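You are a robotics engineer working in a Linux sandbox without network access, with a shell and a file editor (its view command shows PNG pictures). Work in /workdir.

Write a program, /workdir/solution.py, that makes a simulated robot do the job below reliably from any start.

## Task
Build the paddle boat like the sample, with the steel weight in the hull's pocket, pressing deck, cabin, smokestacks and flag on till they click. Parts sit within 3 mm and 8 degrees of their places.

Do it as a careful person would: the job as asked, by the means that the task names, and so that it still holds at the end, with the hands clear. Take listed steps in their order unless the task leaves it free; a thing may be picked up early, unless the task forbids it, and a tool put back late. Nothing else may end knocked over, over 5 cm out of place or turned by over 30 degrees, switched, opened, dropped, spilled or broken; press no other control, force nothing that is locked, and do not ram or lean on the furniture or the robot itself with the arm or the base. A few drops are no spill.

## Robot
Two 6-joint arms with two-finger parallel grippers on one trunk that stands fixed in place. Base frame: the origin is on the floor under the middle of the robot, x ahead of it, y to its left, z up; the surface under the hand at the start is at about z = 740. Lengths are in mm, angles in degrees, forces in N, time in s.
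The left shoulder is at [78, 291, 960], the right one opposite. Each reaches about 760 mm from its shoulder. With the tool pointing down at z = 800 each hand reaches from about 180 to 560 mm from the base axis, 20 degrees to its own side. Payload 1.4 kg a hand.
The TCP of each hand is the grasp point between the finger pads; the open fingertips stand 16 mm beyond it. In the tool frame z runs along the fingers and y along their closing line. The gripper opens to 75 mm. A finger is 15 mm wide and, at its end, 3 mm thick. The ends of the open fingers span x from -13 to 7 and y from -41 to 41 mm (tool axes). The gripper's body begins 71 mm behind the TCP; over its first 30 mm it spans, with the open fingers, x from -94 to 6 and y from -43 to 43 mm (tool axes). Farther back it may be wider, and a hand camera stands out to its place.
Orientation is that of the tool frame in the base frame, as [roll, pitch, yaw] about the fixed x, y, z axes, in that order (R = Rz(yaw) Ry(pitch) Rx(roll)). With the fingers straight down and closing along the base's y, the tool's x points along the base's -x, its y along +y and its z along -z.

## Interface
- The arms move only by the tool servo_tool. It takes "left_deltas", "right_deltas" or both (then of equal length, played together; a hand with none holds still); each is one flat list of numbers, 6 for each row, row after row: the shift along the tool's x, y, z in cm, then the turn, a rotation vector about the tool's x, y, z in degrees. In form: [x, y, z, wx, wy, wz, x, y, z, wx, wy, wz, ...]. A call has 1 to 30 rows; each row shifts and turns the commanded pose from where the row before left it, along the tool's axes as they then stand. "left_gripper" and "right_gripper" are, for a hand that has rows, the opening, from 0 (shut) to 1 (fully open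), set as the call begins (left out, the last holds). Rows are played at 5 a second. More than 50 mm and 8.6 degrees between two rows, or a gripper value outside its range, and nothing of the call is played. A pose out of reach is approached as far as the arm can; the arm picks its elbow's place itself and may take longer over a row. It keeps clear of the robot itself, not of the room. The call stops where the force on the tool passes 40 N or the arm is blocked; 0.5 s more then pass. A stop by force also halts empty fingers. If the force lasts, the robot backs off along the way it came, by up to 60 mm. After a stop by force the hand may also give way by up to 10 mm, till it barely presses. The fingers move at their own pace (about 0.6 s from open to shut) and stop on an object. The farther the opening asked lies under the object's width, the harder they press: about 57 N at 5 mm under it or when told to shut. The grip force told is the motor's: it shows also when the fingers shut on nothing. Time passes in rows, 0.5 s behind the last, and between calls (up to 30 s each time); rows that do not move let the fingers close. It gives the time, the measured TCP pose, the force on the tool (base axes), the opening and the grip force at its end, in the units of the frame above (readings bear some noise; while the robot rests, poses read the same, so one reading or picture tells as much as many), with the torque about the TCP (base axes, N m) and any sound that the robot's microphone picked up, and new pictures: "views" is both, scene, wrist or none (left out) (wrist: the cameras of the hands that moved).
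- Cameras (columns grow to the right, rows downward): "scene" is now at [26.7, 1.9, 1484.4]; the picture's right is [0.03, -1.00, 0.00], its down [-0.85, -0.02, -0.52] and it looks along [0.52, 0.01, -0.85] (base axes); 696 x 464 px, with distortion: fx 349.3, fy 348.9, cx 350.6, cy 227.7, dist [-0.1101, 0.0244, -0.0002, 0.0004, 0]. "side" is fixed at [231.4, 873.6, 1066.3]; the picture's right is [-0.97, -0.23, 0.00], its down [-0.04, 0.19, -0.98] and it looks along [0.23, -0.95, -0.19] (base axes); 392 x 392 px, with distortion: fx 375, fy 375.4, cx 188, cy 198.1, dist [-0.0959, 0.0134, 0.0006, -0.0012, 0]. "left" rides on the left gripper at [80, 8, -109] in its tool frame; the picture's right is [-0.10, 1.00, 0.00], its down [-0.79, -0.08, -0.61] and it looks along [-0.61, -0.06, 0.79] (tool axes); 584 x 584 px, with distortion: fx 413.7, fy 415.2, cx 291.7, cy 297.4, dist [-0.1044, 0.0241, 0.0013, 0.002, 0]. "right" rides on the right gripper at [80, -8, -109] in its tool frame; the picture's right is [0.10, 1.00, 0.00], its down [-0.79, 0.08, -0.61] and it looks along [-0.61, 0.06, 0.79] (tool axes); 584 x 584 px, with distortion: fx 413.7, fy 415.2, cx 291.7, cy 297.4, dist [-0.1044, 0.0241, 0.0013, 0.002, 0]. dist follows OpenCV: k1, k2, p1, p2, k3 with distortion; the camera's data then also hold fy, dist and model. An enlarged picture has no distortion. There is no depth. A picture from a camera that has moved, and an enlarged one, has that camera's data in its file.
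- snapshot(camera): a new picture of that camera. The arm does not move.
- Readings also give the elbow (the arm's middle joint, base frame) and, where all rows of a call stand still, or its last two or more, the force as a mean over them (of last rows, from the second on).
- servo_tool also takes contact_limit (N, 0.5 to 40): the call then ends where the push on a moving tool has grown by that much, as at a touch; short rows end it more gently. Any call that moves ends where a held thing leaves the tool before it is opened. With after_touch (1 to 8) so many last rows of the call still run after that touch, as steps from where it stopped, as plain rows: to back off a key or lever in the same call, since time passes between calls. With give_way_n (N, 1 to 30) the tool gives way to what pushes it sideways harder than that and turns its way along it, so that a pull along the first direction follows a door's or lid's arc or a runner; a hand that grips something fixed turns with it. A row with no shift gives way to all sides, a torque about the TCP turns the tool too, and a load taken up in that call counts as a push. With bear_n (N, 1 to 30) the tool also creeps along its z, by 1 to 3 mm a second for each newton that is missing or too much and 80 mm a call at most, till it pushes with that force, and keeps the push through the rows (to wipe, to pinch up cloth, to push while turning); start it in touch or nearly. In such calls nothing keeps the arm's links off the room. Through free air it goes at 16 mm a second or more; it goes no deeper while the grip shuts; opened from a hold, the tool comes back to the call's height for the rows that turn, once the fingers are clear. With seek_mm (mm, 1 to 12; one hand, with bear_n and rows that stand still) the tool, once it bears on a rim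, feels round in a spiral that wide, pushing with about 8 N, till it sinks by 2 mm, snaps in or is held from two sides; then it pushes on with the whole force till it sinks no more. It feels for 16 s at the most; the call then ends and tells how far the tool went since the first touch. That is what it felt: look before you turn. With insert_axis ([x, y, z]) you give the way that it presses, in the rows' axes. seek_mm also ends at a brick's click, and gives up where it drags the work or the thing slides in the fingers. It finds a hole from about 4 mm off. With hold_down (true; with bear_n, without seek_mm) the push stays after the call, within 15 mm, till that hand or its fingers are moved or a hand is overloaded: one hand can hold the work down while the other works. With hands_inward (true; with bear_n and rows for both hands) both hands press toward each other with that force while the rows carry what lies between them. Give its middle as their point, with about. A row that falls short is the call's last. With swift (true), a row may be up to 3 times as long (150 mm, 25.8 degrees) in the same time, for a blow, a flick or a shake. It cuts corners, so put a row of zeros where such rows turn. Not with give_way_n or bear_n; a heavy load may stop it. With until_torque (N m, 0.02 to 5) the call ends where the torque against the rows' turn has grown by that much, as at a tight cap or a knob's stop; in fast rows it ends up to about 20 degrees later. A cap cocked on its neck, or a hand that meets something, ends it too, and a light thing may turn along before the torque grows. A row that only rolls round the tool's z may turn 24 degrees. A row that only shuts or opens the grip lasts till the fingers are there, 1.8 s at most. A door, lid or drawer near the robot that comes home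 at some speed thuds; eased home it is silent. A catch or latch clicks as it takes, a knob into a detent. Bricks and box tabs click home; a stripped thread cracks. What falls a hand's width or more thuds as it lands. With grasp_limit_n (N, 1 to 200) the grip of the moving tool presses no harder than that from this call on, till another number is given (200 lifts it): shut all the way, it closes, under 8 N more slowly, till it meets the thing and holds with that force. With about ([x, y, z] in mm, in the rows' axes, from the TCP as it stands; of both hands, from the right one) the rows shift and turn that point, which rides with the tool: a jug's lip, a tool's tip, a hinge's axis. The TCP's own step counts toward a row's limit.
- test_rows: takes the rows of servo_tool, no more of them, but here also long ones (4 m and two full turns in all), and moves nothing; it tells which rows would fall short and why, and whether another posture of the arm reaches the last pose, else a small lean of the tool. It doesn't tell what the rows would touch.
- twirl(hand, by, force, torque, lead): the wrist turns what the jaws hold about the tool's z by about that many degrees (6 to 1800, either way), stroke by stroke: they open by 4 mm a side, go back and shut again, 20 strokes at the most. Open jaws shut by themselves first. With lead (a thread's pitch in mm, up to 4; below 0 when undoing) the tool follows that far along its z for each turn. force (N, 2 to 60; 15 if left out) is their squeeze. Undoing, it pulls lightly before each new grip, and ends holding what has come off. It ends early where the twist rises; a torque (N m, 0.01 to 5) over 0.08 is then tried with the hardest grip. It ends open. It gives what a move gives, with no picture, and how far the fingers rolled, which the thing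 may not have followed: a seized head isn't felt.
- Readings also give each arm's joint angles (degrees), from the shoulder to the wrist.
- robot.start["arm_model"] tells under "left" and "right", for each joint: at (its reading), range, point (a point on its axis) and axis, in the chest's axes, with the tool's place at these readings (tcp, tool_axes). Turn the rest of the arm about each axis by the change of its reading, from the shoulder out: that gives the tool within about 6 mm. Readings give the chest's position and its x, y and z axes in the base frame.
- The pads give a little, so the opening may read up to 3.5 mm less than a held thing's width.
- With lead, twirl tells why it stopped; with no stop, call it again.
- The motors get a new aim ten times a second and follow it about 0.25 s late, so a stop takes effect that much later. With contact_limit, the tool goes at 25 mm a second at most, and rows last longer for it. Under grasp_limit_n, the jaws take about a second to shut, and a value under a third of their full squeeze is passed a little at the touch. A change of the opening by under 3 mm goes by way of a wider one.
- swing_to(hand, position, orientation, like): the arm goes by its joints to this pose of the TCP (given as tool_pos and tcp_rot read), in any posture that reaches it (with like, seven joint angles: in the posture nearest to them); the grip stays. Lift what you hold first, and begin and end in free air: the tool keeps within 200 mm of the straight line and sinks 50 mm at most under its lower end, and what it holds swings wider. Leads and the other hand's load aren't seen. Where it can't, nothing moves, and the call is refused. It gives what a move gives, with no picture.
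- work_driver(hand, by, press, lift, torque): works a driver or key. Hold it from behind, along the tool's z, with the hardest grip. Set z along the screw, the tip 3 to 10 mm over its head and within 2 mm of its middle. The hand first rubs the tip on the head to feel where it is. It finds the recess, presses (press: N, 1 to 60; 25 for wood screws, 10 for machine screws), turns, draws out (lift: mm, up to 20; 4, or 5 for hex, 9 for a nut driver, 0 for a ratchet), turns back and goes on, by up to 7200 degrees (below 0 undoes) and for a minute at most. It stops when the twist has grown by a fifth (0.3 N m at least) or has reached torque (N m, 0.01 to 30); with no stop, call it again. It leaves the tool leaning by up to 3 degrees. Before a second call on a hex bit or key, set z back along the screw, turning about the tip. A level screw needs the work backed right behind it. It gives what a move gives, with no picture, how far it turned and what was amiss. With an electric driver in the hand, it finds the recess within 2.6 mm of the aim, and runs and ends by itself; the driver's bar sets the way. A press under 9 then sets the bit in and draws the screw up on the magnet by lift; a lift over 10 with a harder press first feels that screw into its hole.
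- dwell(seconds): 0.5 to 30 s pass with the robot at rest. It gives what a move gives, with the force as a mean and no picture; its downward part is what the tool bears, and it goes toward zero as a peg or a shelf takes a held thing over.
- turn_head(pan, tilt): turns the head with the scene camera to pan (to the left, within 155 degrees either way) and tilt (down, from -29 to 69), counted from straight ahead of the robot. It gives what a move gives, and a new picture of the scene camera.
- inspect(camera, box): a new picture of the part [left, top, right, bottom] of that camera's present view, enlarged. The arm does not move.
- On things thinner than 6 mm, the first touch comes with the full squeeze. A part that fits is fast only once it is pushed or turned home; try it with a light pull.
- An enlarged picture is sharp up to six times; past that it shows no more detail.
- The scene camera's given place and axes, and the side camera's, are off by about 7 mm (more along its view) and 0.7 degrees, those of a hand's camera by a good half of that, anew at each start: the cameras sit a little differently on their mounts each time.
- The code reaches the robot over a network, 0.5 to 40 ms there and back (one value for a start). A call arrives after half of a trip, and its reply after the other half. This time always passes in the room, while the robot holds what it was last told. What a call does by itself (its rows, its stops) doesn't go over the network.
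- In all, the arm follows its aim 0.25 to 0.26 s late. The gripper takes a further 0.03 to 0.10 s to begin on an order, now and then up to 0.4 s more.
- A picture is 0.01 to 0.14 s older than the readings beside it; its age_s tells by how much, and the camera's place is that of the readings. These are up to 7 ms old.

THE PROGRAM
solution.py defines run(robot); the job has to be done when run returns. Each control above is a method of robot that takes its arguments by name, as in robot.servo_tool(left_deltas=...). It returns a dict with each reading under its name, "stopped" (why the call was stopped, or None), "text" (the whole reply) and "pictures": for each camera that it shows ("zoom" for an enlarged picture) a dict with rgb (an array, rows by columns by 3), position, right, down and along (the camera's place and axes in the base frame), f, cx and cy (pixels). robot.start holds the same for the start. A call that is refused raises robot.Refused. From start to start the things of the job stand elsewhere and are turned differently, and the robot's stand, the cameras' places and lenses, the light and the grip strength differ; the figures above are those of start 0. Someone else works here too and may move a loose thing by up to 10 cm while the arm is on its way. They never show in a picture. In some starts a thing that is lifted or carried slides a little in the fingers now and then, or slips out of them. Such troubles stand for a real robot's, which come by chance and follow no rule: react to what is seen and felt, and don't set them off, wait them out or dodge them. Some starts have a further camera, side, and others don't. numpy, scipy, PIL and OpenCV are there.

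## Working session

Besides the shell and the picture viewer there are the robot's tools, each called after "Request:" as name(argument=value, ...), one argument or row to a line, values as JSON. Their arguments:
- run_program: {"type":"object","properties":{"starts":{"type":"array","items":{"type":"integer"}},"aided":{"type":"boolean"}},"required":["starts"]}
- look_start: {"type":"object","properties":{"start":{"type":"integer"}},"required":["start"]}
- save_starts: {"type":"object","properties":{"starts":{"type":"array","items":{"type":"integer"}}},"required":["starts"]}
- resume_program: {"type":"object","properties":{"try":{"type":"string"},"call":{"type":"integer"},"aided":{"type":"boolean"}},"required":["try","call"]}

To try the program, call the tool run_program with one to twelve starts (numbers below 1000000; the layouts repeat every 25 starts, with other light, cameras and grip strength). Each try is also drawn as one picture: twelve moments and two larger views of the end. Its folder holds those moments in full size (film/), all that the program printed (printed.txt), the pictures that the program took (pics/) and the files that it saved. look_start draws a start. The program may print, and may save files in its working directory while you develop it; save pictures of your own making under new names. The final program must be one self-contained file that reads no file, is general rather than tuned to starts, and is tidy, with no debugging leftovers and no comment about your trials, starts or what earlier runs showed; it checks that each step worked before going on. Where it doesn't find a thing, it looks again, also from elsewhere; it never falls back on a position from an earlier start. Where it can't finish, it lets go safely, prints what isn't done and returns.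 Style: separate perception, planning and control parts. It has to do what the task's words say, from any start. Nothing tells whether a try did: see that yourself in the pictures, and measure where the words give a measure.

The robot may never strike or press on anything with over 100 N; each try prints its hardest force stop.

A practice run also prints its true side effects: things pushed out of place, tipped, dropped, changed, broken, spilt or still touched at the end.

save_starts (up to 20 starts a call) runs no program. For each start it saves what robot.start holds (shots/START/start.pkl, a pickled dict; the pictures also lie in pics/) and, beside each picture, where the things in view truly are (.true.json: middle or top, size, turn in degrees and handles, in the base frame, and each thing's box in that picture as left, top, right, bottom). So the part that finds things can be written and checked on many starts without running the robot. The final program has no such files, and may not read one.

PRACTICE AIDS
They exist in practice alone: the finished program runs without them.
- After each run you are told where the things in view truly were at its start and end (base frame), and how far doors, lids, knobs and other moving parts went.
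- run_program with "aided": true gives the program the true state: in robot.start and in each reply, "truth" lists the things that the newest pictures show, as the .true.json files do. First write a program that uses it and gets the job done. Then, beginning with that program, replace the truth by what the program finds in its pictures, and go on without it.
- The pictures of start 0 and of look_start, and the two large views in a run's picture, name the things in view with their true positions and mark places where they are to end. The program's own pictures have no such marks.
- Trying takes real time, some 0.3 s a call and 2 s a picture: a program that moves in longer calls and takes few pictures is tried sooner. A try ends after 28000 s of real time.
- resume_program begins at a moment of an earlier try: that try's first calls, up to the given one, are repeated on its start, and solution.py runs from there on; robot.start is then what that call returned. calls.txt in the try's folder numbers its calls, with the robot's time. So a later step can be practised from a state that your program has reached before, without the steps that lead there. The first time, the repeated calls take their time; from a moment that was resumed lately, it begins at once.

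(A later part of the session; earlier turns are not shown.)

```bash
cd /workdir && cat solution.py dev/devlog.py dev/explore.py dev/tools0.py dev/truth.py t8.py t11.py mont.py; head -c 2500 all_truth.txt
```

```text
import sys;sys.path.insert(0,'/workdir/dev')
from explore import *
import truth
def run(robot):
    x=X(robot); H=truth.hull(truth.this_start())
    for h in HANDS: x.joint(h,forward(h,[0,-20,80,80,90,0]))
    c=H[:3,3]
    r=x.call('turn_head',pan=float(np.degrees(np.arctan2(c[1],c[0]))),tilt=57); s=r['pictures']['scene']; C=camframe(s)
    pts=apply(H,[[a,b,z] for a in np.arange(-400,461,20) for b in np.arange(-190,171,20) for z in(-12,40)])
    v=apply(inverse(C),pts);n=v[:,:2]/v[:,2:];r2=(n*n).sum(1)[:,None];u=n*(1+s['dist'][0]*r2+s['dist'][1]*r2*r2)*s['f']+[s['cx'],s['cy']]
    W=np.array([174,116]);lo=np.maximum(u.min(0),0);hi=np.minimum(u.max(0),[696,464]);N=np.ceil((hi-lo-10)/(W-10)).astype(int)
    for a in np.linspace(lo[0],hi[0]-W[0],N[0]):
        for b in np.linspace(lo[1],hi[1]-W[1],N[1]):
            if ((u>[a,b])&(u<W+[a,b])).all(1).sum()>5: x.call('inspect',camera='scene',box=[int(a),int(b),int(a)+174,int(b)+116])
    x.save()
import numpy as np, cv2, pickle, time, os, re
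np.set_printoptions(precision=1,suppress=True,linewidth=220)
DEV=dict(t=0.0,calls=0,truth=None,n=0,f=None,extra='')
def log(*a):
    s='%3d %5.0f '%(DEV['calls'],DEV['t'])+' '.join('%.2f'%x if isinstance(x,float) else str(x) for x in a)
    if os.path.basename(os.getcwd())=='workdir': print(s); return
    with open('log.txt','a') as f: f.write(s+'\n')
def log_reply(control,r):
    DEV['calls']+=1; DEV['t']=r.get('time_s',DEV['t'])
    if r.get('truth'): DEV['truth']=r['truth']
    extra=[l for l in r['text'].split('\n') if l and not any(l.startswith(p) for p in('left_','right_','time_s','chest','head pan','left joints','right joints','stops so far'))]
    if extra and control not in('inspect',): log('>>',' / '.join(extra)[:400])
def log_picture(tag,picture,matches,rot=True):
    from geom import apply
    DEV['n']+=1
    if os.path.basename(os.getcwd())=='workdir': return
    im=np.ascontiguousarray(picture.rgb[...,::-1]).copy()
    for m in matches:
        u=picture.project(apply(m.body.place,m.points)); w=m.residuals(1.5)[1] if hasattr(m,'ratings') else np.ones(len(u))
        for p,ww in zip(u,w): cv2.circle(im,tuple(int(v) for v in np.round(p*16)),14,(0,200,0) if ww>.1 else (255,0,255),-1,cv2.LINE_AA,4)
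    cv2.imwrite('o%03d_%s.jpg'%(DEV['calls'],tag.replace(' ','_')),im[::-1,::-1] if rot else im)
def dump(tag,obj):
    if os.path.basename(os.getcwd())!='workdir': pickle.dump(obj,open('d%03d_%s.pkl'%(DEV['calls'],tag.replace(' ','_')),'wb'))
import pickle
from kin import *
def read_pose(r,h):
    a=r[h+'_tcp_rot']; return frame(None,r[h+'_tool_pos'])@turn(2,a[2])@turn(1,a[1])@turn(0,a[0])
def read_q(r,h): return np.array(r[h+'_joint angles'])[[0,1,3,4,5,6]]
class X:
    def __init__(s,robot):
        s.robot=robot; s.r=robot.start; s.cmd={h:read_pose(s.r,h) for h in HANDS}; s.log=[('start',{},robot.start)]
    def call(s,name,**k):
        r=getattr(s.robot,name)(**k); s.log.append((name,k,r))
        if 'left_tool_pos' in r: s.r=r
        extra=[l for l in r['text'].split('\n') if not any(l.startswith(p) for p in('left_','right_','time_s','chest','head pan','left joints','right joints'))]
        if extra and name!='inspect': print('   >>',r.get('stopped'),extra)
        return r
    def path(s,h,poses,grip=None,still=1,**k):
        while poses:
            part,poses=poses[:28],poses[28:]
            rows=[];c=s.cmd[h]
            for P in part:
                v=untwist(inverse(c)@P); rows+=list(v[:3]/10)+list(v[3:]); c=P
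            if not poses: rows+=[0]*6*still
            a={h+'_deltas':[float(x) for x in rows]}
            if grip is not None:a[h+'_gripper']=grip/75
            r=s.call('servo_tool',**a,**k); s.cmd[h]=c
            if r['stopped'] or 'out of reach' in r['text']: s.cmd[h]=read_pose(r,h); break
        return r
    def line(s,h,P,step=40,**k):
        d,a=gap(s.cmd[h],P);n=int(max(1,np.ceil(d/step),np.ceil(a/8)))
        return s.path(h,[blend(s.cmd[h],P,(i+1)/n) for i in range(n)],**k)
    def joint(s,h,P,**k):
        q0=solve_arm(h,s.cmd[h]);q1=solve_arm(h,P)
        assert joint_margin(q1)>0,q1
        n=1
        while True:
            ps=[s.cmd[h]]+[forward(h,q0+(q1-q0)*(i+1)/n) for i in range(n)]
            g=np.array([gap(a,b) for a,b in zip(ps,ps[1:])]).max(0)
            if g[0]<45 and g[1]<8.2:break
            n+=1
        return s.path(h,ps[1:],**k)
    def err(s,h): return (read_pose(s.r,h)[:3,3]-s.cmd[h][:3,3]).round(1),np.degrees(logrot(read_pose(s.r,h)[:3,:3]@s.cmd[h][:3,:3].T)).round(1)
    def zoom(s,cam,p,rad):
        if cam in HANDS:
            c=s.robot.start['pictures'][cam]; C=read_pose(s.r,cam)@inverse(read_pose(s.robot.start,cam))@camframe(c) if 0 else read_pose(s.r,cam)@s.mount(cam)
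        else: c=s.scene if cam=='scene' else s.robot.start['pictures'][cam]; C=camframe(c)
        v=apply(inverse(C),p);n=v[:2]/v[2];r2=n@n;n=n*(1+c['dist'][0]*r2+c['dist'][1]*r2*r2)
        u=n*c['f']+[c['cx'],c['cy']];H,W=c['rgb'].shape[:2];R=max(rad*c['f']/v[2],W/12)
        R=min(R,W/2);Ry=R*H/W;u=np.clip(u,[R,Ry],[W-R,H-Ry])
        return s.call('inspect',camera=cam,box=[int(u[0]-R),int(u[1]-Ry),int(u[0]+R),int(u[1]+Ry)])
    def mount(s,h): return inverse(read_pose(s.log[0][2],h))@camframe(s.log[0][2]['pictures'][h])
    def save(s): pickle.dump(s.log,open('log.pkl','wb'))
def camframe(c): return frame(np.array([c['right'],c['down'],c['along']]).T,c['position'])
def tool(p,yaw=0,tilt=0,side=0): return frame(None,p)@turn(2,yaw)@turn(1,-tilt)@turn(0,side)@TOOL_DOWN
import sys;sys.path.insert(0,'/workdir/dev')
from explore import *
np.set_printoptions(precision=2,suppress=True,linewidth=200)
def zooms(path):
    log=pickle.load(open(path,'rb')); out=[];last=log[0][2]
    for n,k,r in log:
        if n=='inspect': out.append(dict(cam=k['camera'],pic=r['pictures']['zoom'],r=last))
        elif 'left_tool_pos' in r: last=r
    return out
def rect(pic,C,O,box,k=6):
    "O: frame of plane; box x0,x1,y0,y1"
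    xs=np.arange(box[0],box[1],1/k);ys=np.arange(box[3],box[2],-1/k)
    X,Y=np.meshgrid(xs,ys);v=apply(inverse(C)@O,np.stack([X,Y,0*X],-1))
    u=(v[...,:2]/v[...,2:]*pic['f']+[pic['cx'],pic['cy']]).astype(np.float32)
    im=cv2.remap(np.ascontiguousarray(pic['rgb'][...,::-1]),u[...,0],u[...,1],cv2.INTER_CUBIC)
    for x in range(int(np.ceil(box[0]/50))*50,int(box[1]),50):
        c=int((x-box[0])*k);im[::4,c]=(255,0,255);cv2.putText(im,str(x),(c+2,12),0,.4,(0,0,255))
    for y in range(int(np.ceil(box[2]/50))*50,int(box[3]),50):
        c=min(int((box[3]-y)*k),im.shape[0]-1);im[c,::4]=(255,0,255);cv2.putText(im,str(y),(2,c-2),0,.4,(0,0,255))
    return im
from fit import *
import pm
def draw(pic,matches,k=1,rot=False):
    im=cv2.resize(np.ascontiguousarray(pic.rgb[...,::-1]),None,fx=k,fy=k,interpolation=cv2.INTER_CUBIC)
    for m in matches:
        if m.picture is not pic: continue
        u=pic.project(apply(m.body.place,m.points)); w=m.residuals(1.5)[1] if hasattr(m,'ratings') else np.ones(len(u))
        for p,ww in zip(u,w): cv2.circle(im,tuple(np.round(((p+.5)*k-.5)*16).astype(int)),int(14),(0,200,0) if ww>.12 else (255,0,255),-1,cv2.LINE_AA,4)
    return im[::-1,::-1] if rot else im
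def sheet(ims,n,S,path='/workdir/v/a.png'):
    out=[]
    for im in ims:
        k=S/max(im.shape[:2]);im=cv2.resize(np.ascontiguousarray(im),None,fx=k,fy=k,interpolation=cv2.INTER_AREA if k<1 else cv2.INTER_CUBIC);c=np.zeros((S,S,3),np.uint8);c[:im.shape[0],:im.shape[1]]=im[:S,:S];out.append(c)
    while len(out)%n: out.append(0*out[0])
    cv2.imwrite(path,np.vstack([np.hstack(out[i:i+n]) for i in range(0,len(out),n)]))
def white_of(rgb):
    x=rgb.reshape(-1,3).astype(float);s=(x.max(1)-x.min(1))/(x.max(1)+x.min(1)+1);x=x[(s<.14)&(x.mean(1)>120)&(x.max(1)<250)];w=np.median(x/x.mean(1,keepdims=True),0);return w
def shapefit(make,P,pics,poses,fixed=(),iters=6,others=None,reach=5,sig=1.5,psd=1.5):
    P=dict(P);P0=dict(P);keys=[k for k in P if k not in fixed]
    for it in range(iters):
        sh=make(P);D=[]
        for k in keys:
            for e in(.02,-.02,.003,-.003):
                s2=make(dict(P,**{k:P[k]+e}))
                if len(s2.points)==len(sh.points):break
            D.append((s2.points-sh.points)/e if len(s2.points)==len(sh.points) else 0*sh.points)
        D=np.array(D);n=len(keys)+6*len(pics);A=np.zeros((n,n));g=np.zeros(n);ms=[]
        for i,(p,E) in enumerate(zip(pics,poses)):
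            b=Body(sh,[E]);m=align([p],[b]+(others[i] if others else []),(reach,),limit=2000)[0];ms.append(m)
            miss,w=m.residuals(sig);w=w*np.minimum(m.lengths/6,1)/1.5**2
            Jp=[bl for l,bl in m.jacobians()][0];J=np.zeros((len(miss),n));J[:,len(keys)+6*i:len(keys)+6*i+6]=Jp
            J[:,:len(keys)]=np.einsum('knj,nj->nk',D[:,m.index],Jp[:,:3]);A+=J.T@(J*w[:,None]);g+=J.T@(w*miss)
            A[len(keys)+6*i:len(keys)+6*i+6,len(keys)+6*i:len(keys)+6*i+6]+=E.information
        A[:len(keys),:len(keys)]+=np.eye(len(keys))/psd**2;g[:len(keys)]+=np.array([P0[k]-P[k] for k in keys])/psd**2
        x=np.linalg.solve(A,g);sd=np.sqrt(np.diag(np.linalg.inv(A)))
        for k,d in zip(keys,x):P[k]+=d
        for i,E in enumerate(poses):E.M=E.M@twist(x[len(keys)+6*i:len(keys)+6*i+6])
    print(make.__name__,' '.join('%s=%.2f(%.2f)'%(k,P[k],s) for k,s in zip(keys,sd)),'sup',np.array([m.support() for m in ms]))
    return P,ms
import json,glob,numpy as np
from geom import *
HULLS={1:(525,-94),3:(475,-94),5:(475,-44),19:(575,56),22:(625,106)}
def things(s):
    T={}
    for f in glob.glob(f'/workdir/shots/{s}/pics/*.true.json'):
        for t in json.load(open(f))['things']: T[(t['name'],tuple(t['centre']))]=t
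    return list(T.values())
def hull(s):
    s%=25
    for t in things(s):
        if t['name']=='blue hull': return frame(None,np.array(t['centre'])-[0,0,14])@turn(2,t['yaw'])
    for t in things(s):
        if t['name']=='sample boat': return frame(None,np.array(t['centre'])+[-70,249,-41])@turn(2,-90)
        if t['name']=='yellow hopper': return frame(None,np.array(t['centre'])+[35,-442,-21])@turn(2,-90)
def this_start():
    import os,re
    return int(re.search(r'start(\d+)',os.getcwd()).group(1))
exec(open('/workdir/dev/tools0.py').read())
from see import *
import truth,glob,time,re
TR={}
for l in open('all_truth.txt'):
    if l.startswith('=='): L=int(l.split()[1]);TR[L]=[]
    else:
        m=re.match(r'\s*(.*?) (\[.*?\]) (\[.*?\]) (\S+) (\S+)',l);TR[L].append((m[1],np.array(eval(m[2])),float(m[4]),float(m[5])))
import os;DBG=os.environ.get('DBG','');ims=[]
for f in sys.argv[1:]:
    s=int(f.split('start')[1]);t0=time.time()
    log=pickle.load(open(f+'/log.pkl','rb'));snap=[r for n,k,r in log if n=='turn_head'][0]['pictures']['scene']
    p=Picture(snap,white=whiteness(snap['rgb']));H=Finder(p,[],BOARD_HEIGHT).find(EMPTY_HULL)
    Z=zooms(f+'/log.pkl');d=mosaic([z['pic'] for z in Z]);T=truth.hull(s)
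    pic,base,sup=place_head(d,H[0].pose);print(s,'hull %.2f %.2f'%(H[0].score,sup),untwist(base@T),'%.1fs'%(time.time()-t0))
    sc=Scene(base);F=Finder(pic,sc.bodies()+[sc.robot_body({h:read_q(Z[0]['r'],h) for h in HANDS})]);out=[]
    for kind,n in((CABIN,1),(AXLE,1),(STACK,2),(RING,1),(FLAG,1),(DECK,1),(WEIGHT,1)):
        t0=time.time()
        if kind.name in DBG:
            for g in (F.colour_guesses(kind) if kind.spot else F.edge_guesses(kind)):
                q=F.fit(kind,g);print('      ',apply(T,q.middle),'%.0f %.0f  %.2f'%(heading(g),np.degrees(np.arccos(q.pose[2,2])),q.score),F.overlap(kind,[g,q.pose]) if kind.spot else '')
        fs=F.find(kind,n);sc.loose+=fs
        for part in fs:
            c=apply(T,part.middle);t=min([t for t in TR[s%25] if kind.name in t[0]],key=lambda t:np.linalg.norm(t[1]-c))
            out.append('%s %.2f e%s y%.0f t%.0f/%.0f %.1fs'%(kind.name[-5:],part.score,(c-t[1]).round(0).astype(int),wrap(heading(T@part.pose)-t[2],360/kind.folds if kind.folds else 1),np.degrees(np.arccos(part.pose[2,2])),t[3],time.time()-t0))
        if len(fs)<n: out.append('MISS '+kind.name)
    print('   ',' | '.join(out))
    B=sc.bodies();im=draw(pic,[Edges(pic,b,B) for b in B if len(b.shape.points)]);im[outlines(pic,F.known[2:4])]//=2;im[outlines(pic,F.known[2:4]),2]+=60;ims.append(im)
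cv2.imwrite('v/a.png',ims[-1])
import sys;sys.path.insert(0,'/workdir/dev')
from plan import *
import truth,time,re
exec(open('t8.py').read().split('import truth,glob,time,re')[1].split('import os')[0])
class A: pass
def scene_of(L):
    T=truth.hull(L);sc=Scene(inverse(T));arms=[]
    for h in HANDS:
        a=A();a.hand=h;a.model=ArmModel(h,sc.base,np.eye(4));a.model.errors[:]=0;arms.append(a)
    for name,c,yaw,tilt in TR[L]:
        for kind in (WEIGHT,AXLE,DECK,RING,CABIN,STACK,FLAG):
            if name.endswith(kind.name):
                rest=kind.rests[1] if 80<tilt<100 and kind is not AXLE else UPRIGHT
                M=inverse(T)@shift(*c)@turn(2,yaw)@rest@shift(*-kind.shape.centre)
                ps=resting(kind.shape,M);want=0 if kind is AXLE or tilt>80 else tilt
                P=min(ps,key=lambda P:abs(apply(P,kind.shape.centre)[2]-(c[2]-752))+.3*abs(kind.lean(P)-want)*(kind is not AXLE))
                sc.loose.append(Part(kind,P))
    return sc,arms
def tilt_of(M): return np.degrees(np.arccos(-M[2,2]))
if __name__=='__main__':
  for L in map(int,sys.argv[1:]):
    sc,arms=scene_of(L);out=[];t0=time.time()
    for kind,seat in BUILD_ORDER:
        ps=[p for p in sc.loose if p.kind is kind]
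        if not ps: out.append(kind.name[-4:]+' none');sc.set_built(sc.built+[Part(kind,seat)]);continue
        part=ps[0];s=kind.name[-4:]
        for i in range(3):
            try: t=Planner(sc,arms,part).transfer(seat)
            except Setback: s+=' FAIL';break
            s+=' %s%.1f(%.0f>%.0f w%.0f)'%(t.arm.hand[0].upper(),t.cost,tilt_of(t.pick.pose@t.grip.pose),tilt_of(t.drop.pose@t.grip.pose),t.grip.width);part.pose=t.drop.pose
            if t.final:break
        out.append(s);sc.loose.remove(part);sc.set_built(sc.built+[Part(kind,seat)])
    print(L,'%.0fs'%(time.time()-t0),' | '.join(out),flush=True)
import sys,cv2,numpy as np
out=sys.argv[1]; n=int(sys.argv[2]); S=int(sys.argv[3]); fs=sys.argv[4:]
ims=[]
for f in fs:
    rot=f.endswith('!'); f=f.rstrip('!')
    im=cv2.imread(f)
    if rot: im=im[::-1,::-1]
    k=S/max(im.shape[:2]); im=cv2.resize(im,None,fx=k,fy=k,interpolation=cv2.INTER_AREA if k<1 else cv2.INTER_CUBIC)
    c=np.zeros((S,S,3),np.uint8); c[:im.shape[0],:im.shape[1]]=im[:S,:S]
    cv2.putText(c,f.split('/')[-1][:-4],(4,14),0,0.5,(255,0,255),1); ims.append(c)
while len(ims)%n: ims.append(np.zeros_like(ims[0]))
cv2.imwrite(out,np.vstack([np.hstack(ims[i:i+n]) for i in range(0,len(ims),n)]))
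== 0 ['scene', 'right', 'left', 'side'] [298.8, 147.6, 970.8] [315.8, -110.8, 970.7] [0.1, -0.0, 960.1] [1.5, 58.5]
    blue hull [475.0, 56.0, 766.0] [154.0, 58.0, 28.0] -90.0 0
    boat work board [468.0, 50.0, 750.0] [756.0, 255.0, 20.0] -90.0 0
    green flag [392.0, -266.0, 775.0] [30.0, 16.0, 47.0] 78.0 0
    orange life ring [375.0, 105.0, 757.0] [28.0, 28.0, 10.0] -118.0 0
    paddle wheel axle [408.0, 253.0, 770.0] [36.0, 92.0, 36.0] 130.0 167
    red pennant [370.0, 495.0, 782.0] [30.0, 16.0, 61.0] -90.0 0
    red smokestack [342.0, -89.0, 765.0] [19.0, 19.0, 27.0] 144.0 0
    red smokestack [466.0, -278.0, 765.0] [19.0, 19.0, 27.0] -60.0 0
    sample boat [545.0, -193.0, 793.0] [154.0, 92.0, 82.0] -90.0 0
    steel weight [358.0, 34.0, 757.0] [40.0, 18.0, 11.0] -34.0 0
    white deck [591.0, 246.0, 764.0] [154.0, 58.0, 24.0] -102.0 0
    yellow cabin [465.0, 232.0, 768.0] [56.0, 40.0, 32.0] -85.0 0
    yellow hopper [440.0, 498.0, 773.0] [54.0, 54.0, 40.0] -90.0 0
== 1 ['scene', 'right', 'left', 'side'] [289.9, 417.3, 968.8] [318.4, -232.6, 970.4] [0.1, 0.1, 959.9] [-17.5, 66.9]
    boat work board [518.0, -100.0, 750.0] [756.0, 255.0, 20.0] -90.0 0
    green flag [365.0, -217.0, 763.0] [30.0, 16.0, 47.0] -41.0 0
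    green sieve [482.0, 443.0, 760.0] [54.0, 54.0, 17.0] -90.0 0
    orange life ring [459.0, -395.0, 757.0] [28.0, 28.0, 10.0] 172.0 0
    paddle wheel axle [674.0, -35.0, 758.0] [36.0, 92.0, 36.0] -7.0 170
    purple pail [422.0, 482.0, 766.0] [32.0, 30.0, 28.0] -90.0 0
    red pennant [420.0, 345.0, 782.0] [30.0, 16.0, 61.0] -90.0 0
    red pennant [420.0, 408.0, 782.0] [30.0, 16.0, 61.0] -90.0 0
    red smokestack [419.0, -117.0, 765.0] [19.0, 19.0, 27.0] 36.0 0
    red smokestack [422.0, -294.0, 765.0] [19.0, 19.0, 27.0] -95.0 0
    sample mill [593.0, 389.0, 878.0] [141.0, 72.0, 251.0] -90.0 0
    steel weight [377.0, 96.0, 753.0] [40.0, 18.0, 11.0] 144.0 21
    white catch pan [430.0, 555.0, 760.0] [44.0, 50.0, 16.0] -2.0 0
    white deck [595.0, 136.0, 764.0] [154.0, 58.0, 24.0] -93.0 0
    yellow cabin [669.0, 171.0, 756.0] [56.0, 40.0, 32.0] -80.0 0
    yellow hopper [490.0, 348.0, 773.0] [54.0, 54.0, 40.0] -90.0 0
== 2 ['scene', 'right', 'left', 'side'] [316.2, 346.8, 967.7] [211.3, -327.4, 968.2] [0.1, -0.2, 960.0] [-31.3, 64.1]
    blue hull [411.0, -260.0, 766.0] [154.0, 58.0, 28.0] -135.0 0
    boat work board [401.0, -260.0, 750.0] [756.0, 255.0, 20.0] -135.0 0
    green flag [409.0, -367.0, 775.0] [30.0, 16.0, 47.0] 149
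```

View /workdir/start0/pics/000_scene.png

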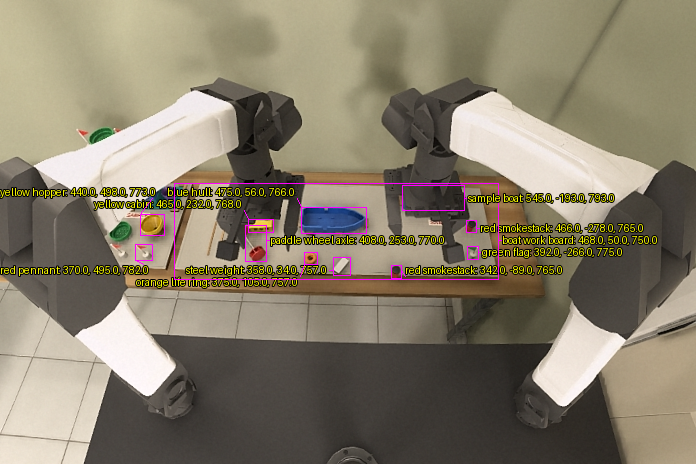

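```bash
cd /workdir && ls runs runs/* | head -120; cat t3.py t4.py t5.py
```

```text
runs:
003_start0
004_start0
005_start0
005_start21
005_start8
006_start21
006_start8
007_start0
008_start26
008_start27
008_start28
008_start38
008_start40
008_start41
008_start43
008_start44
008_start47

runs/003_start0:
calls.txt
film
film.png
pics
printed.txt
solution.py
x.txt

runs/004_start0:
calls.txt
film
film.png
log.pkl
pics
printed.txt
solution.py

runs/005_start0:
calls.txt
film
film.png
log.pkl
pics
printed.txt
solution.py

runs/005_start21:
calls.txt
film
film.png
pics
printed.txt
solution.py

runs/005_start8:
calls.txt
film
film.png
pics
printed.txt
solution.py

runs/006_start21:
calls.txt
film
film.png
log.pkl
pics
printed.txt
solution.py

runs/006_start8:
calls.txt
film
film.png
log.pkl
pics
printed.txt
solution.py

runs/007_start0:
D.pkl
calls.txt
film
film.png
pics
printed.txt
solution.py

runs/008_start26:
calls.txt
film
film.png
log.pkl
pics
printed.txt
solution.py

runs/008_start27:
calls.txt
film
film.png
log.pkl
pics
printed.txt
solution.py

runs/008_start28:
calls.txt
film
film.png
log.pkl
pics
printed.txt
solution.py

runs/008_start38:
calls.txt
film
film.png
exec(open('/workdir/dev/tools0.py').read())
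import truth
from scipy.optimize import least_squares
pm.HULL.update(H=27,floor=2.8,nz=16,ncz=24.4,nc=7.2,pl=20.75,pw=9.7,pt=2.65,ph=6.7,pa=12.25)
sh=pm.hull(pm.HULL);data={}
for run,s in(('005',0),('006',8),('006',21)):
    Z=zooms(f'/workdir/runs/{run}_start{s}/log.pkl');H=truth.hull(s)@shift(z=1)
    for z in Z[1:45]:
        p=Picture(z['pic'],white=white_of(z['pic']['rgb']));best=None
        for d in([0,0,0],[10,0,0],[-10,0,0],[0,12,0],[0,-12,0]):
            E=Pose(H@shift(*d),[15,15,15,4,4,4]);m=align([p],[Body(sh,[E])],(60,35,20,10,5,3))[0]
            if best is None or m.support()>best[0]:best=(m.support(),E)
            if best[0]>.9:break
        E=best[1];cam=H@inverse(E.M)@p.reported;rd=read_pose(z['r'],z['cam'])
        if best[0]>.75:data.setdefault((s,z['cam']),[]).append((solve_arm(z['cam'],rd),cam,inverse(rd)@p.reported,H))
pickle.dump(data,open('cal.pkl','wb'));print({k:len(v) for k,v in data.items()})
exec(open('/workdir/dev/tools0.py').read())
from scipy.optimize import least_squares
data=pickle.load(open('cal.pkl','rb'))
def torques(h,q):
    L=arm_links(h,q);s=SIDE[h]
    ms=[(1.3,apply(L[1],[0,0,132])),(1.0,apply(L[2],[125,0,45])),(.45,apply(L[3],[30,0,-55])),(.4,apply(L[4],[0,0,0])),(.7,apply(L[5],[0,0,-70]))]
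    ax=[L[0][:3,2]*s,L[1][:3,1],L[2][:3,1],L[3][:3,1],-s*L[4][:3,0],-s*L[5][:3,2]]
    return np.array([sum(np.cross(c-L[j][:3,3],[0,0,-9.81e-3*m])@ax[j] for m,c in ms[max(0,j-1):]) for j in range(6)])
for (s,h),D in data.items():
    Q=np.array([d[0] for d in D]);M0=D[0][2];H=D[0][3];TQ=np.array([torques(h,q) for q in Q])
    S=np.clip(np.diff(np.vstack([[0,-20,110,80,90,0],Q]),axis=0)/1.0,-1,1)
    if s==0: print(TQ.mean(0),TQ.std(0))
    def res(x,mode):
        out=[]
        for (q,cam,_,_),tq,sg in zip(D,TQ,S):
            dq=x[:6]+(x[12:18]*tq if mode>=1 else 0)+x[24:30]*sg
            P=frame(None,arm_root(h))@twist(x[18:24])@frame(None,-arm_root(h))@forward(h,q+dq)
            C=P@M0@twist(x[6:12]);A=inverse(C)@H;B=inverse(cam)@H;out.append(untwist(inverse(A)@B))
        return np.array(out)
    for mode in(0,1):
        sd=np.r_[[1,1,1,3,3,3],[4]*3,[.5]*3,[.3,.3,.3,1,1,1],[10]*3,[1]*3,[.3]*6]
        r=least_squares(lambda x:np.r_[(res(x,mode)/[.3,.3,.3,.15,.15,.15]).ravel(),x/sd],np.zeros(30),loss='linear')
        x=r.x;print(s,h,mode,'rms',res(x,mode).std(0),'off',x[:6],'mount',x[6:12],'base',x[18:24],'lash',x[24:],*([] if mode<1 else['flex',x[13:18]]))
exec(open('/workdir/dev/tools0.py').read())
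views=[]  # picture, hand pose var chain, opening
mounts={};free=[]
def mount(key,M):
    if key not in mounts: mounts[key]=Pose(M,[2.5,2.5,4,.3,.3,.3])
    return mounts[key]
for run,s in(('005',0),('006',8),('006',21)):
    for z in zooms(f'/workdir/runs/{run}_start{s}/log.pkl')[45:]:
        p=Picture(z['pic'],white=white_of(z['pic']['rgb']));L=read_pose(z['r'],'left')
        if z['cam']=='left': p.chain=[mount((s,'left'),inverse(L)@p.reported)];own=True
        else: p.chain=[Pose(np.eye(4),[15,15,15,4,4,4]),inverse(L)@p.reported];own=False
        views.append((p,z['r']['left_opening'],own,s))
for s in range(25):
    d=pickle.load(open(f'shots/{s}/start.pkl','rb'))
    for h in HANDS:
        p=Picture(d['pictures'][h],white=white_of(d['pictures'][h]['rgb']));p.chain=[mount((s,h),inverse(read_pose(d,h))@p.reported)];views.append((p,75,True,s))
P=dict(pm.FING);P0=dict(P);keys=list(P)
def bodies(P,o): return [Body(pm.finger(P,sg),[shift(y=sg*o/2)]) for sg in(1,-1)]
BS={}
def B(o):
    if o not in BS:BS[o]=bodies(P,o)
    return BS[o]
good=[]
for v in views:
    p,o,own,s=v
    if own: m=align([p],B(o),(25,15,8))
    else:
        best=None
        for d in [(a,b,c) for a in(-15,0,15) for b in (0,) for c in(-12,0,12)]:
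            p.chain[0].M=p.chain[0].prior=shift(*d);m=align([p],B(o),(30,15,8,4));sup=np.mean([k.support(3) for k in m]) if m else 0
            if best is None or sup>best[0]:best=(sup,p.chain[0].M)
        p.chain[0].M=best[1];p.chain[0].prior=np.eye(4);print(s,o,'%.2f'%best[0],untwist(best[1]))
        if best[0]<.55:continue
    good.append(v)
poses=list({id(v[0].chain[0]):v[0].chain[0] for v in good}.values())
for it in range(12):
    BS={};D={sg:np.array([(pm.finger(dict(P,**{k:P[k]+.01}),sg).points-pm.finger(P,sg).points)/.01 for k in keys]) for sg in(1,-1)}
    n=len(keys)+6*len(poses);A=np.zeros((n,n));g=np.zeros(n);ms=[];reach=[12,12,10,8,8,6,6,4,4,4,4,4][it]
    for p,o,own,s in good:
        for b,sg in zip(B(o),(1,-1)):
            m=Edges(p,b,B(o))
            if len(m.index)<4:continue
            m.search(reach);ms.append(m);miss,w=m.residuals(reach/3);w=w*m.outline*np.minimum(m.lengths/6,1)/1.5**2*(1 if p.f>450 else .3)
            Jp=[bl for l,bl in m.jacobians()][0];k=len(keys)+6*poses.index(p.chain[0]);J=np.zeros((len(miss),n));J[:,k:k+6]=Jp
            pull=-Jp[:,:3]@p.chain[0].M[:3,:3].T
            J[:,:len(keys)]=np.einsum('knj,nj->nk',D[sg][:,m.index],pull);A+=J.T@(J*w[:,None]);g+=J.T@(w*miss)
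    for i,E in enumerate(poses):
        k=len(keys)+6*i;A[k:k+6,k:k+6]+=E.information;g[k:k+6]+=E.information@untwist(inverse(E.M)@E.prior)
    sd=np.array([.3 if k=='zt' else 3 for k in keys]);A[:len(keys),:len(keys)]+=np.diag(sd**-2.);g[:len(keys)]+=np.array([P0[k]-P[k] for k in keys])/sd**2
    x=np.linalg.solve(A,g)
    for k,d in zip(keys,x):P[k]+=d
    for i,E in enumerate(poses):E.M=E.M@twist(x[len(keys)+6*i:len(keys)+6*i+6])
print(P['zt']);print(np.array([[P[f'{a}{i}'] for a in('xf','xb','yi','yo')] for i in range(8)]))
U=np.array([untwist(inverse(m.prior)@m.M) for m in mounts.values()]);print(U.mean(0),U.std(0))
for k in((0,'left'),(0,'right'),(8,'left'),(8,'right'),(21,'left'),(21,'right')):print(k,untwist(inverse(mounts[k].prior)@mounts[k].M))
pickle.dump(P,open('fing.pkl','wb'))
sheet([(255*(draw(v[0],ms,rot=True)/255.)**.7).astype(np.uint8) for v in good[:6]],3,584)
```

```bash
cd /workdir && ls runs/006_start8/pics | head -30; cat runs/006_start8/solution.py; cat runs/007_start0/solution.py; python mont.py v/a.png 3 520 start0/pics/000_left.png! runs/006_start8/pics/$(ls runs/006_start8/pics | grep png | sed -n 8p)! runs/006_start8/pics/$(ls runs/006_start8/pics | grep png | sed -n 20p)! runs/006_start8/pics/$(ls runs/006_start8/pics | grep png | sed -n 1p)  start0/pics/000_side.png runs/006_start8/pics/$(ls runs/006_start8/pics | grep png | tail -2 | head -1)!
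```

```text
000_left.json
000_left.png
000_right.json
000_right.png
000_scene.json
000_scene.png
000_side.json
000_side.png
003_scene.json
003_scene.png
004_zoom.json
004_zoom.png
006_zoom.json
006_zoom.png
008_zoom.json
008_zoom.png
011_zoom.json
011_zoom.png
013_zoom.json
013_zoom.png
015_zoom.json
015_zoom.png
018_zoom.json
018_zoom.png
020_zoom.json
020_zoom.png
022_zoom.json
022_zoom.png
024_zoom.json
024_zoom.png
import sys;sys.path.insert(0,'/workdir/dev')
from explore import *
np.set_printoptions(precision=2,suppress=True,linewidth=200)
def run(robot):
    x=X(robot); x.scene=robot.start['pictures']['scene']
    park={h:forward(h,[0,-20,110,80,90,0]) for h in HANDS}
    for h in HANDS: x.joint(h,park[h])
    r=x.call('turn_head',pan=0,tilt=55); x.scene=r['pictures']['scene']
    import truth; H=truth.hull(truth.this_start()); c=H[:3,3]+[0,0,14]
    x.zoom('scene',c,100)
    rng=np.random.default_rng(1)
    for h in HANDS:
        Ps=[]
        while len(Ps)<22:
            P=frame(None,c+rng.uniform([-170,-130,100],[40,130,190]))@turn(2,rng.uniform(-60,60))@turn(1,-rng.uniform(-5,45))@turn(0,rng.uniform(-25,25))@turn(2,rng.uniform(-80,80))@TOOL_DOWN
            q=solve_arm(h,P)
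            if joint_margin(q)<5: continue
            L=arm_links(h,q)
            if apply(inverse(H)@L[3],[105,0,-74])[1]>135: continue
            v=apply(inverse(P@x.mount(h)),c); u=v[:2]/v[2]
            if v[2]<0 or abs(u[0])>.33 or not -.5<u[1]<-.18: continue
            if (P@x.mount(h))[2,3]<880: continue
            Ps.append(P)
        while Ps:
            q0=solve_arm(h,x.cmd[h]);i=int(np.argmin([np.abs(solve_arm(h,P)-q0).max() for P in Ps]));P=Ps.pop(i)
            x.joint(h,P); x.zoom(h,c,115)
        x.joint(h,park[h])
    x.scene=x.call('turn_head',pan=0,tilt=62)['pictures']['scene']
    R=tool([330,-130,960],60,30)
    x.joint('right',R)
    for yaw,g in((0,75),(0,0),(-90,0),(-90,40),(80,40),(-140,20)):
        P=tool([370,20,900],yaw)
        if joint_margin(solve_arm('left',P))<2: continue
        x.joint('left',P,grip=g,still=4,views='wrist'); x.zoom('right',apply(P,[-20,0,-45]),110); x.zoom('left',apply(P,[0,0,-10]),60)
    x.save()
import sys;sys.path.insert(0,'/workdir/dev')
from explore import *
np.set_printoptions(precision=2,suppress=True,linewidth=200)
def run(robot):
    x=X(robot); h='right'; D=[]
    x.joint('left',forward('left',[0,-20,110,80,90,0]))
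    def rec(tag):
        r=x.r; q=read_q(r,h); qc=solve_arm(h,x.cmd[h]); D.append((tag,qc,q,r[h+'_contact_force'],r[h+'_torque']))
        print(tag,'dq',qc-q,'p',np.array(r[h+'_tool_pos']),'F',np.array(r[h+'_contact_force']),'T',np.array(r[h+'_torque']),r['stopped'])
    for yaw,tilt,side in((20,0,0),(20,35,0),(20,10,20)):
        P=tool([410,-150,752],yaw,tilt,side)@shift(z=-16)
        x.joint(h,shift(z=50)@P,grip=0,still=3)
        x.line(h,shift(z=8)@P,step=10,still=3);rec('free')
        for d in(0,4,8,12,16,20,25):
            x.line(h,shift(z=-d)@P,step=4,still=3);rec('d%d'%d)
            if x.r['stopped'] or x.r[h+'_contact_force'][2]>25:break
        x.line(h,shift(z=8)@P,step=10,still=3);rec('free')
        x.line(h,shift(z=2)@P,step=10,still=3);rec('free')
        r=x.call('servo_tool',right_deltas=[0.]*6*12,bear_n=15); print(r['text']); rec('bear')
        r=x.call('dwell',seconds=1); rec('after')
        x.cmd[h]=read_pose(r,h)
        x.line(h,shift(z=40)@x.cmd[h],step=10,still=3);rec('up')
    pickle.dump(D,open('D.pkl','wb'))
```

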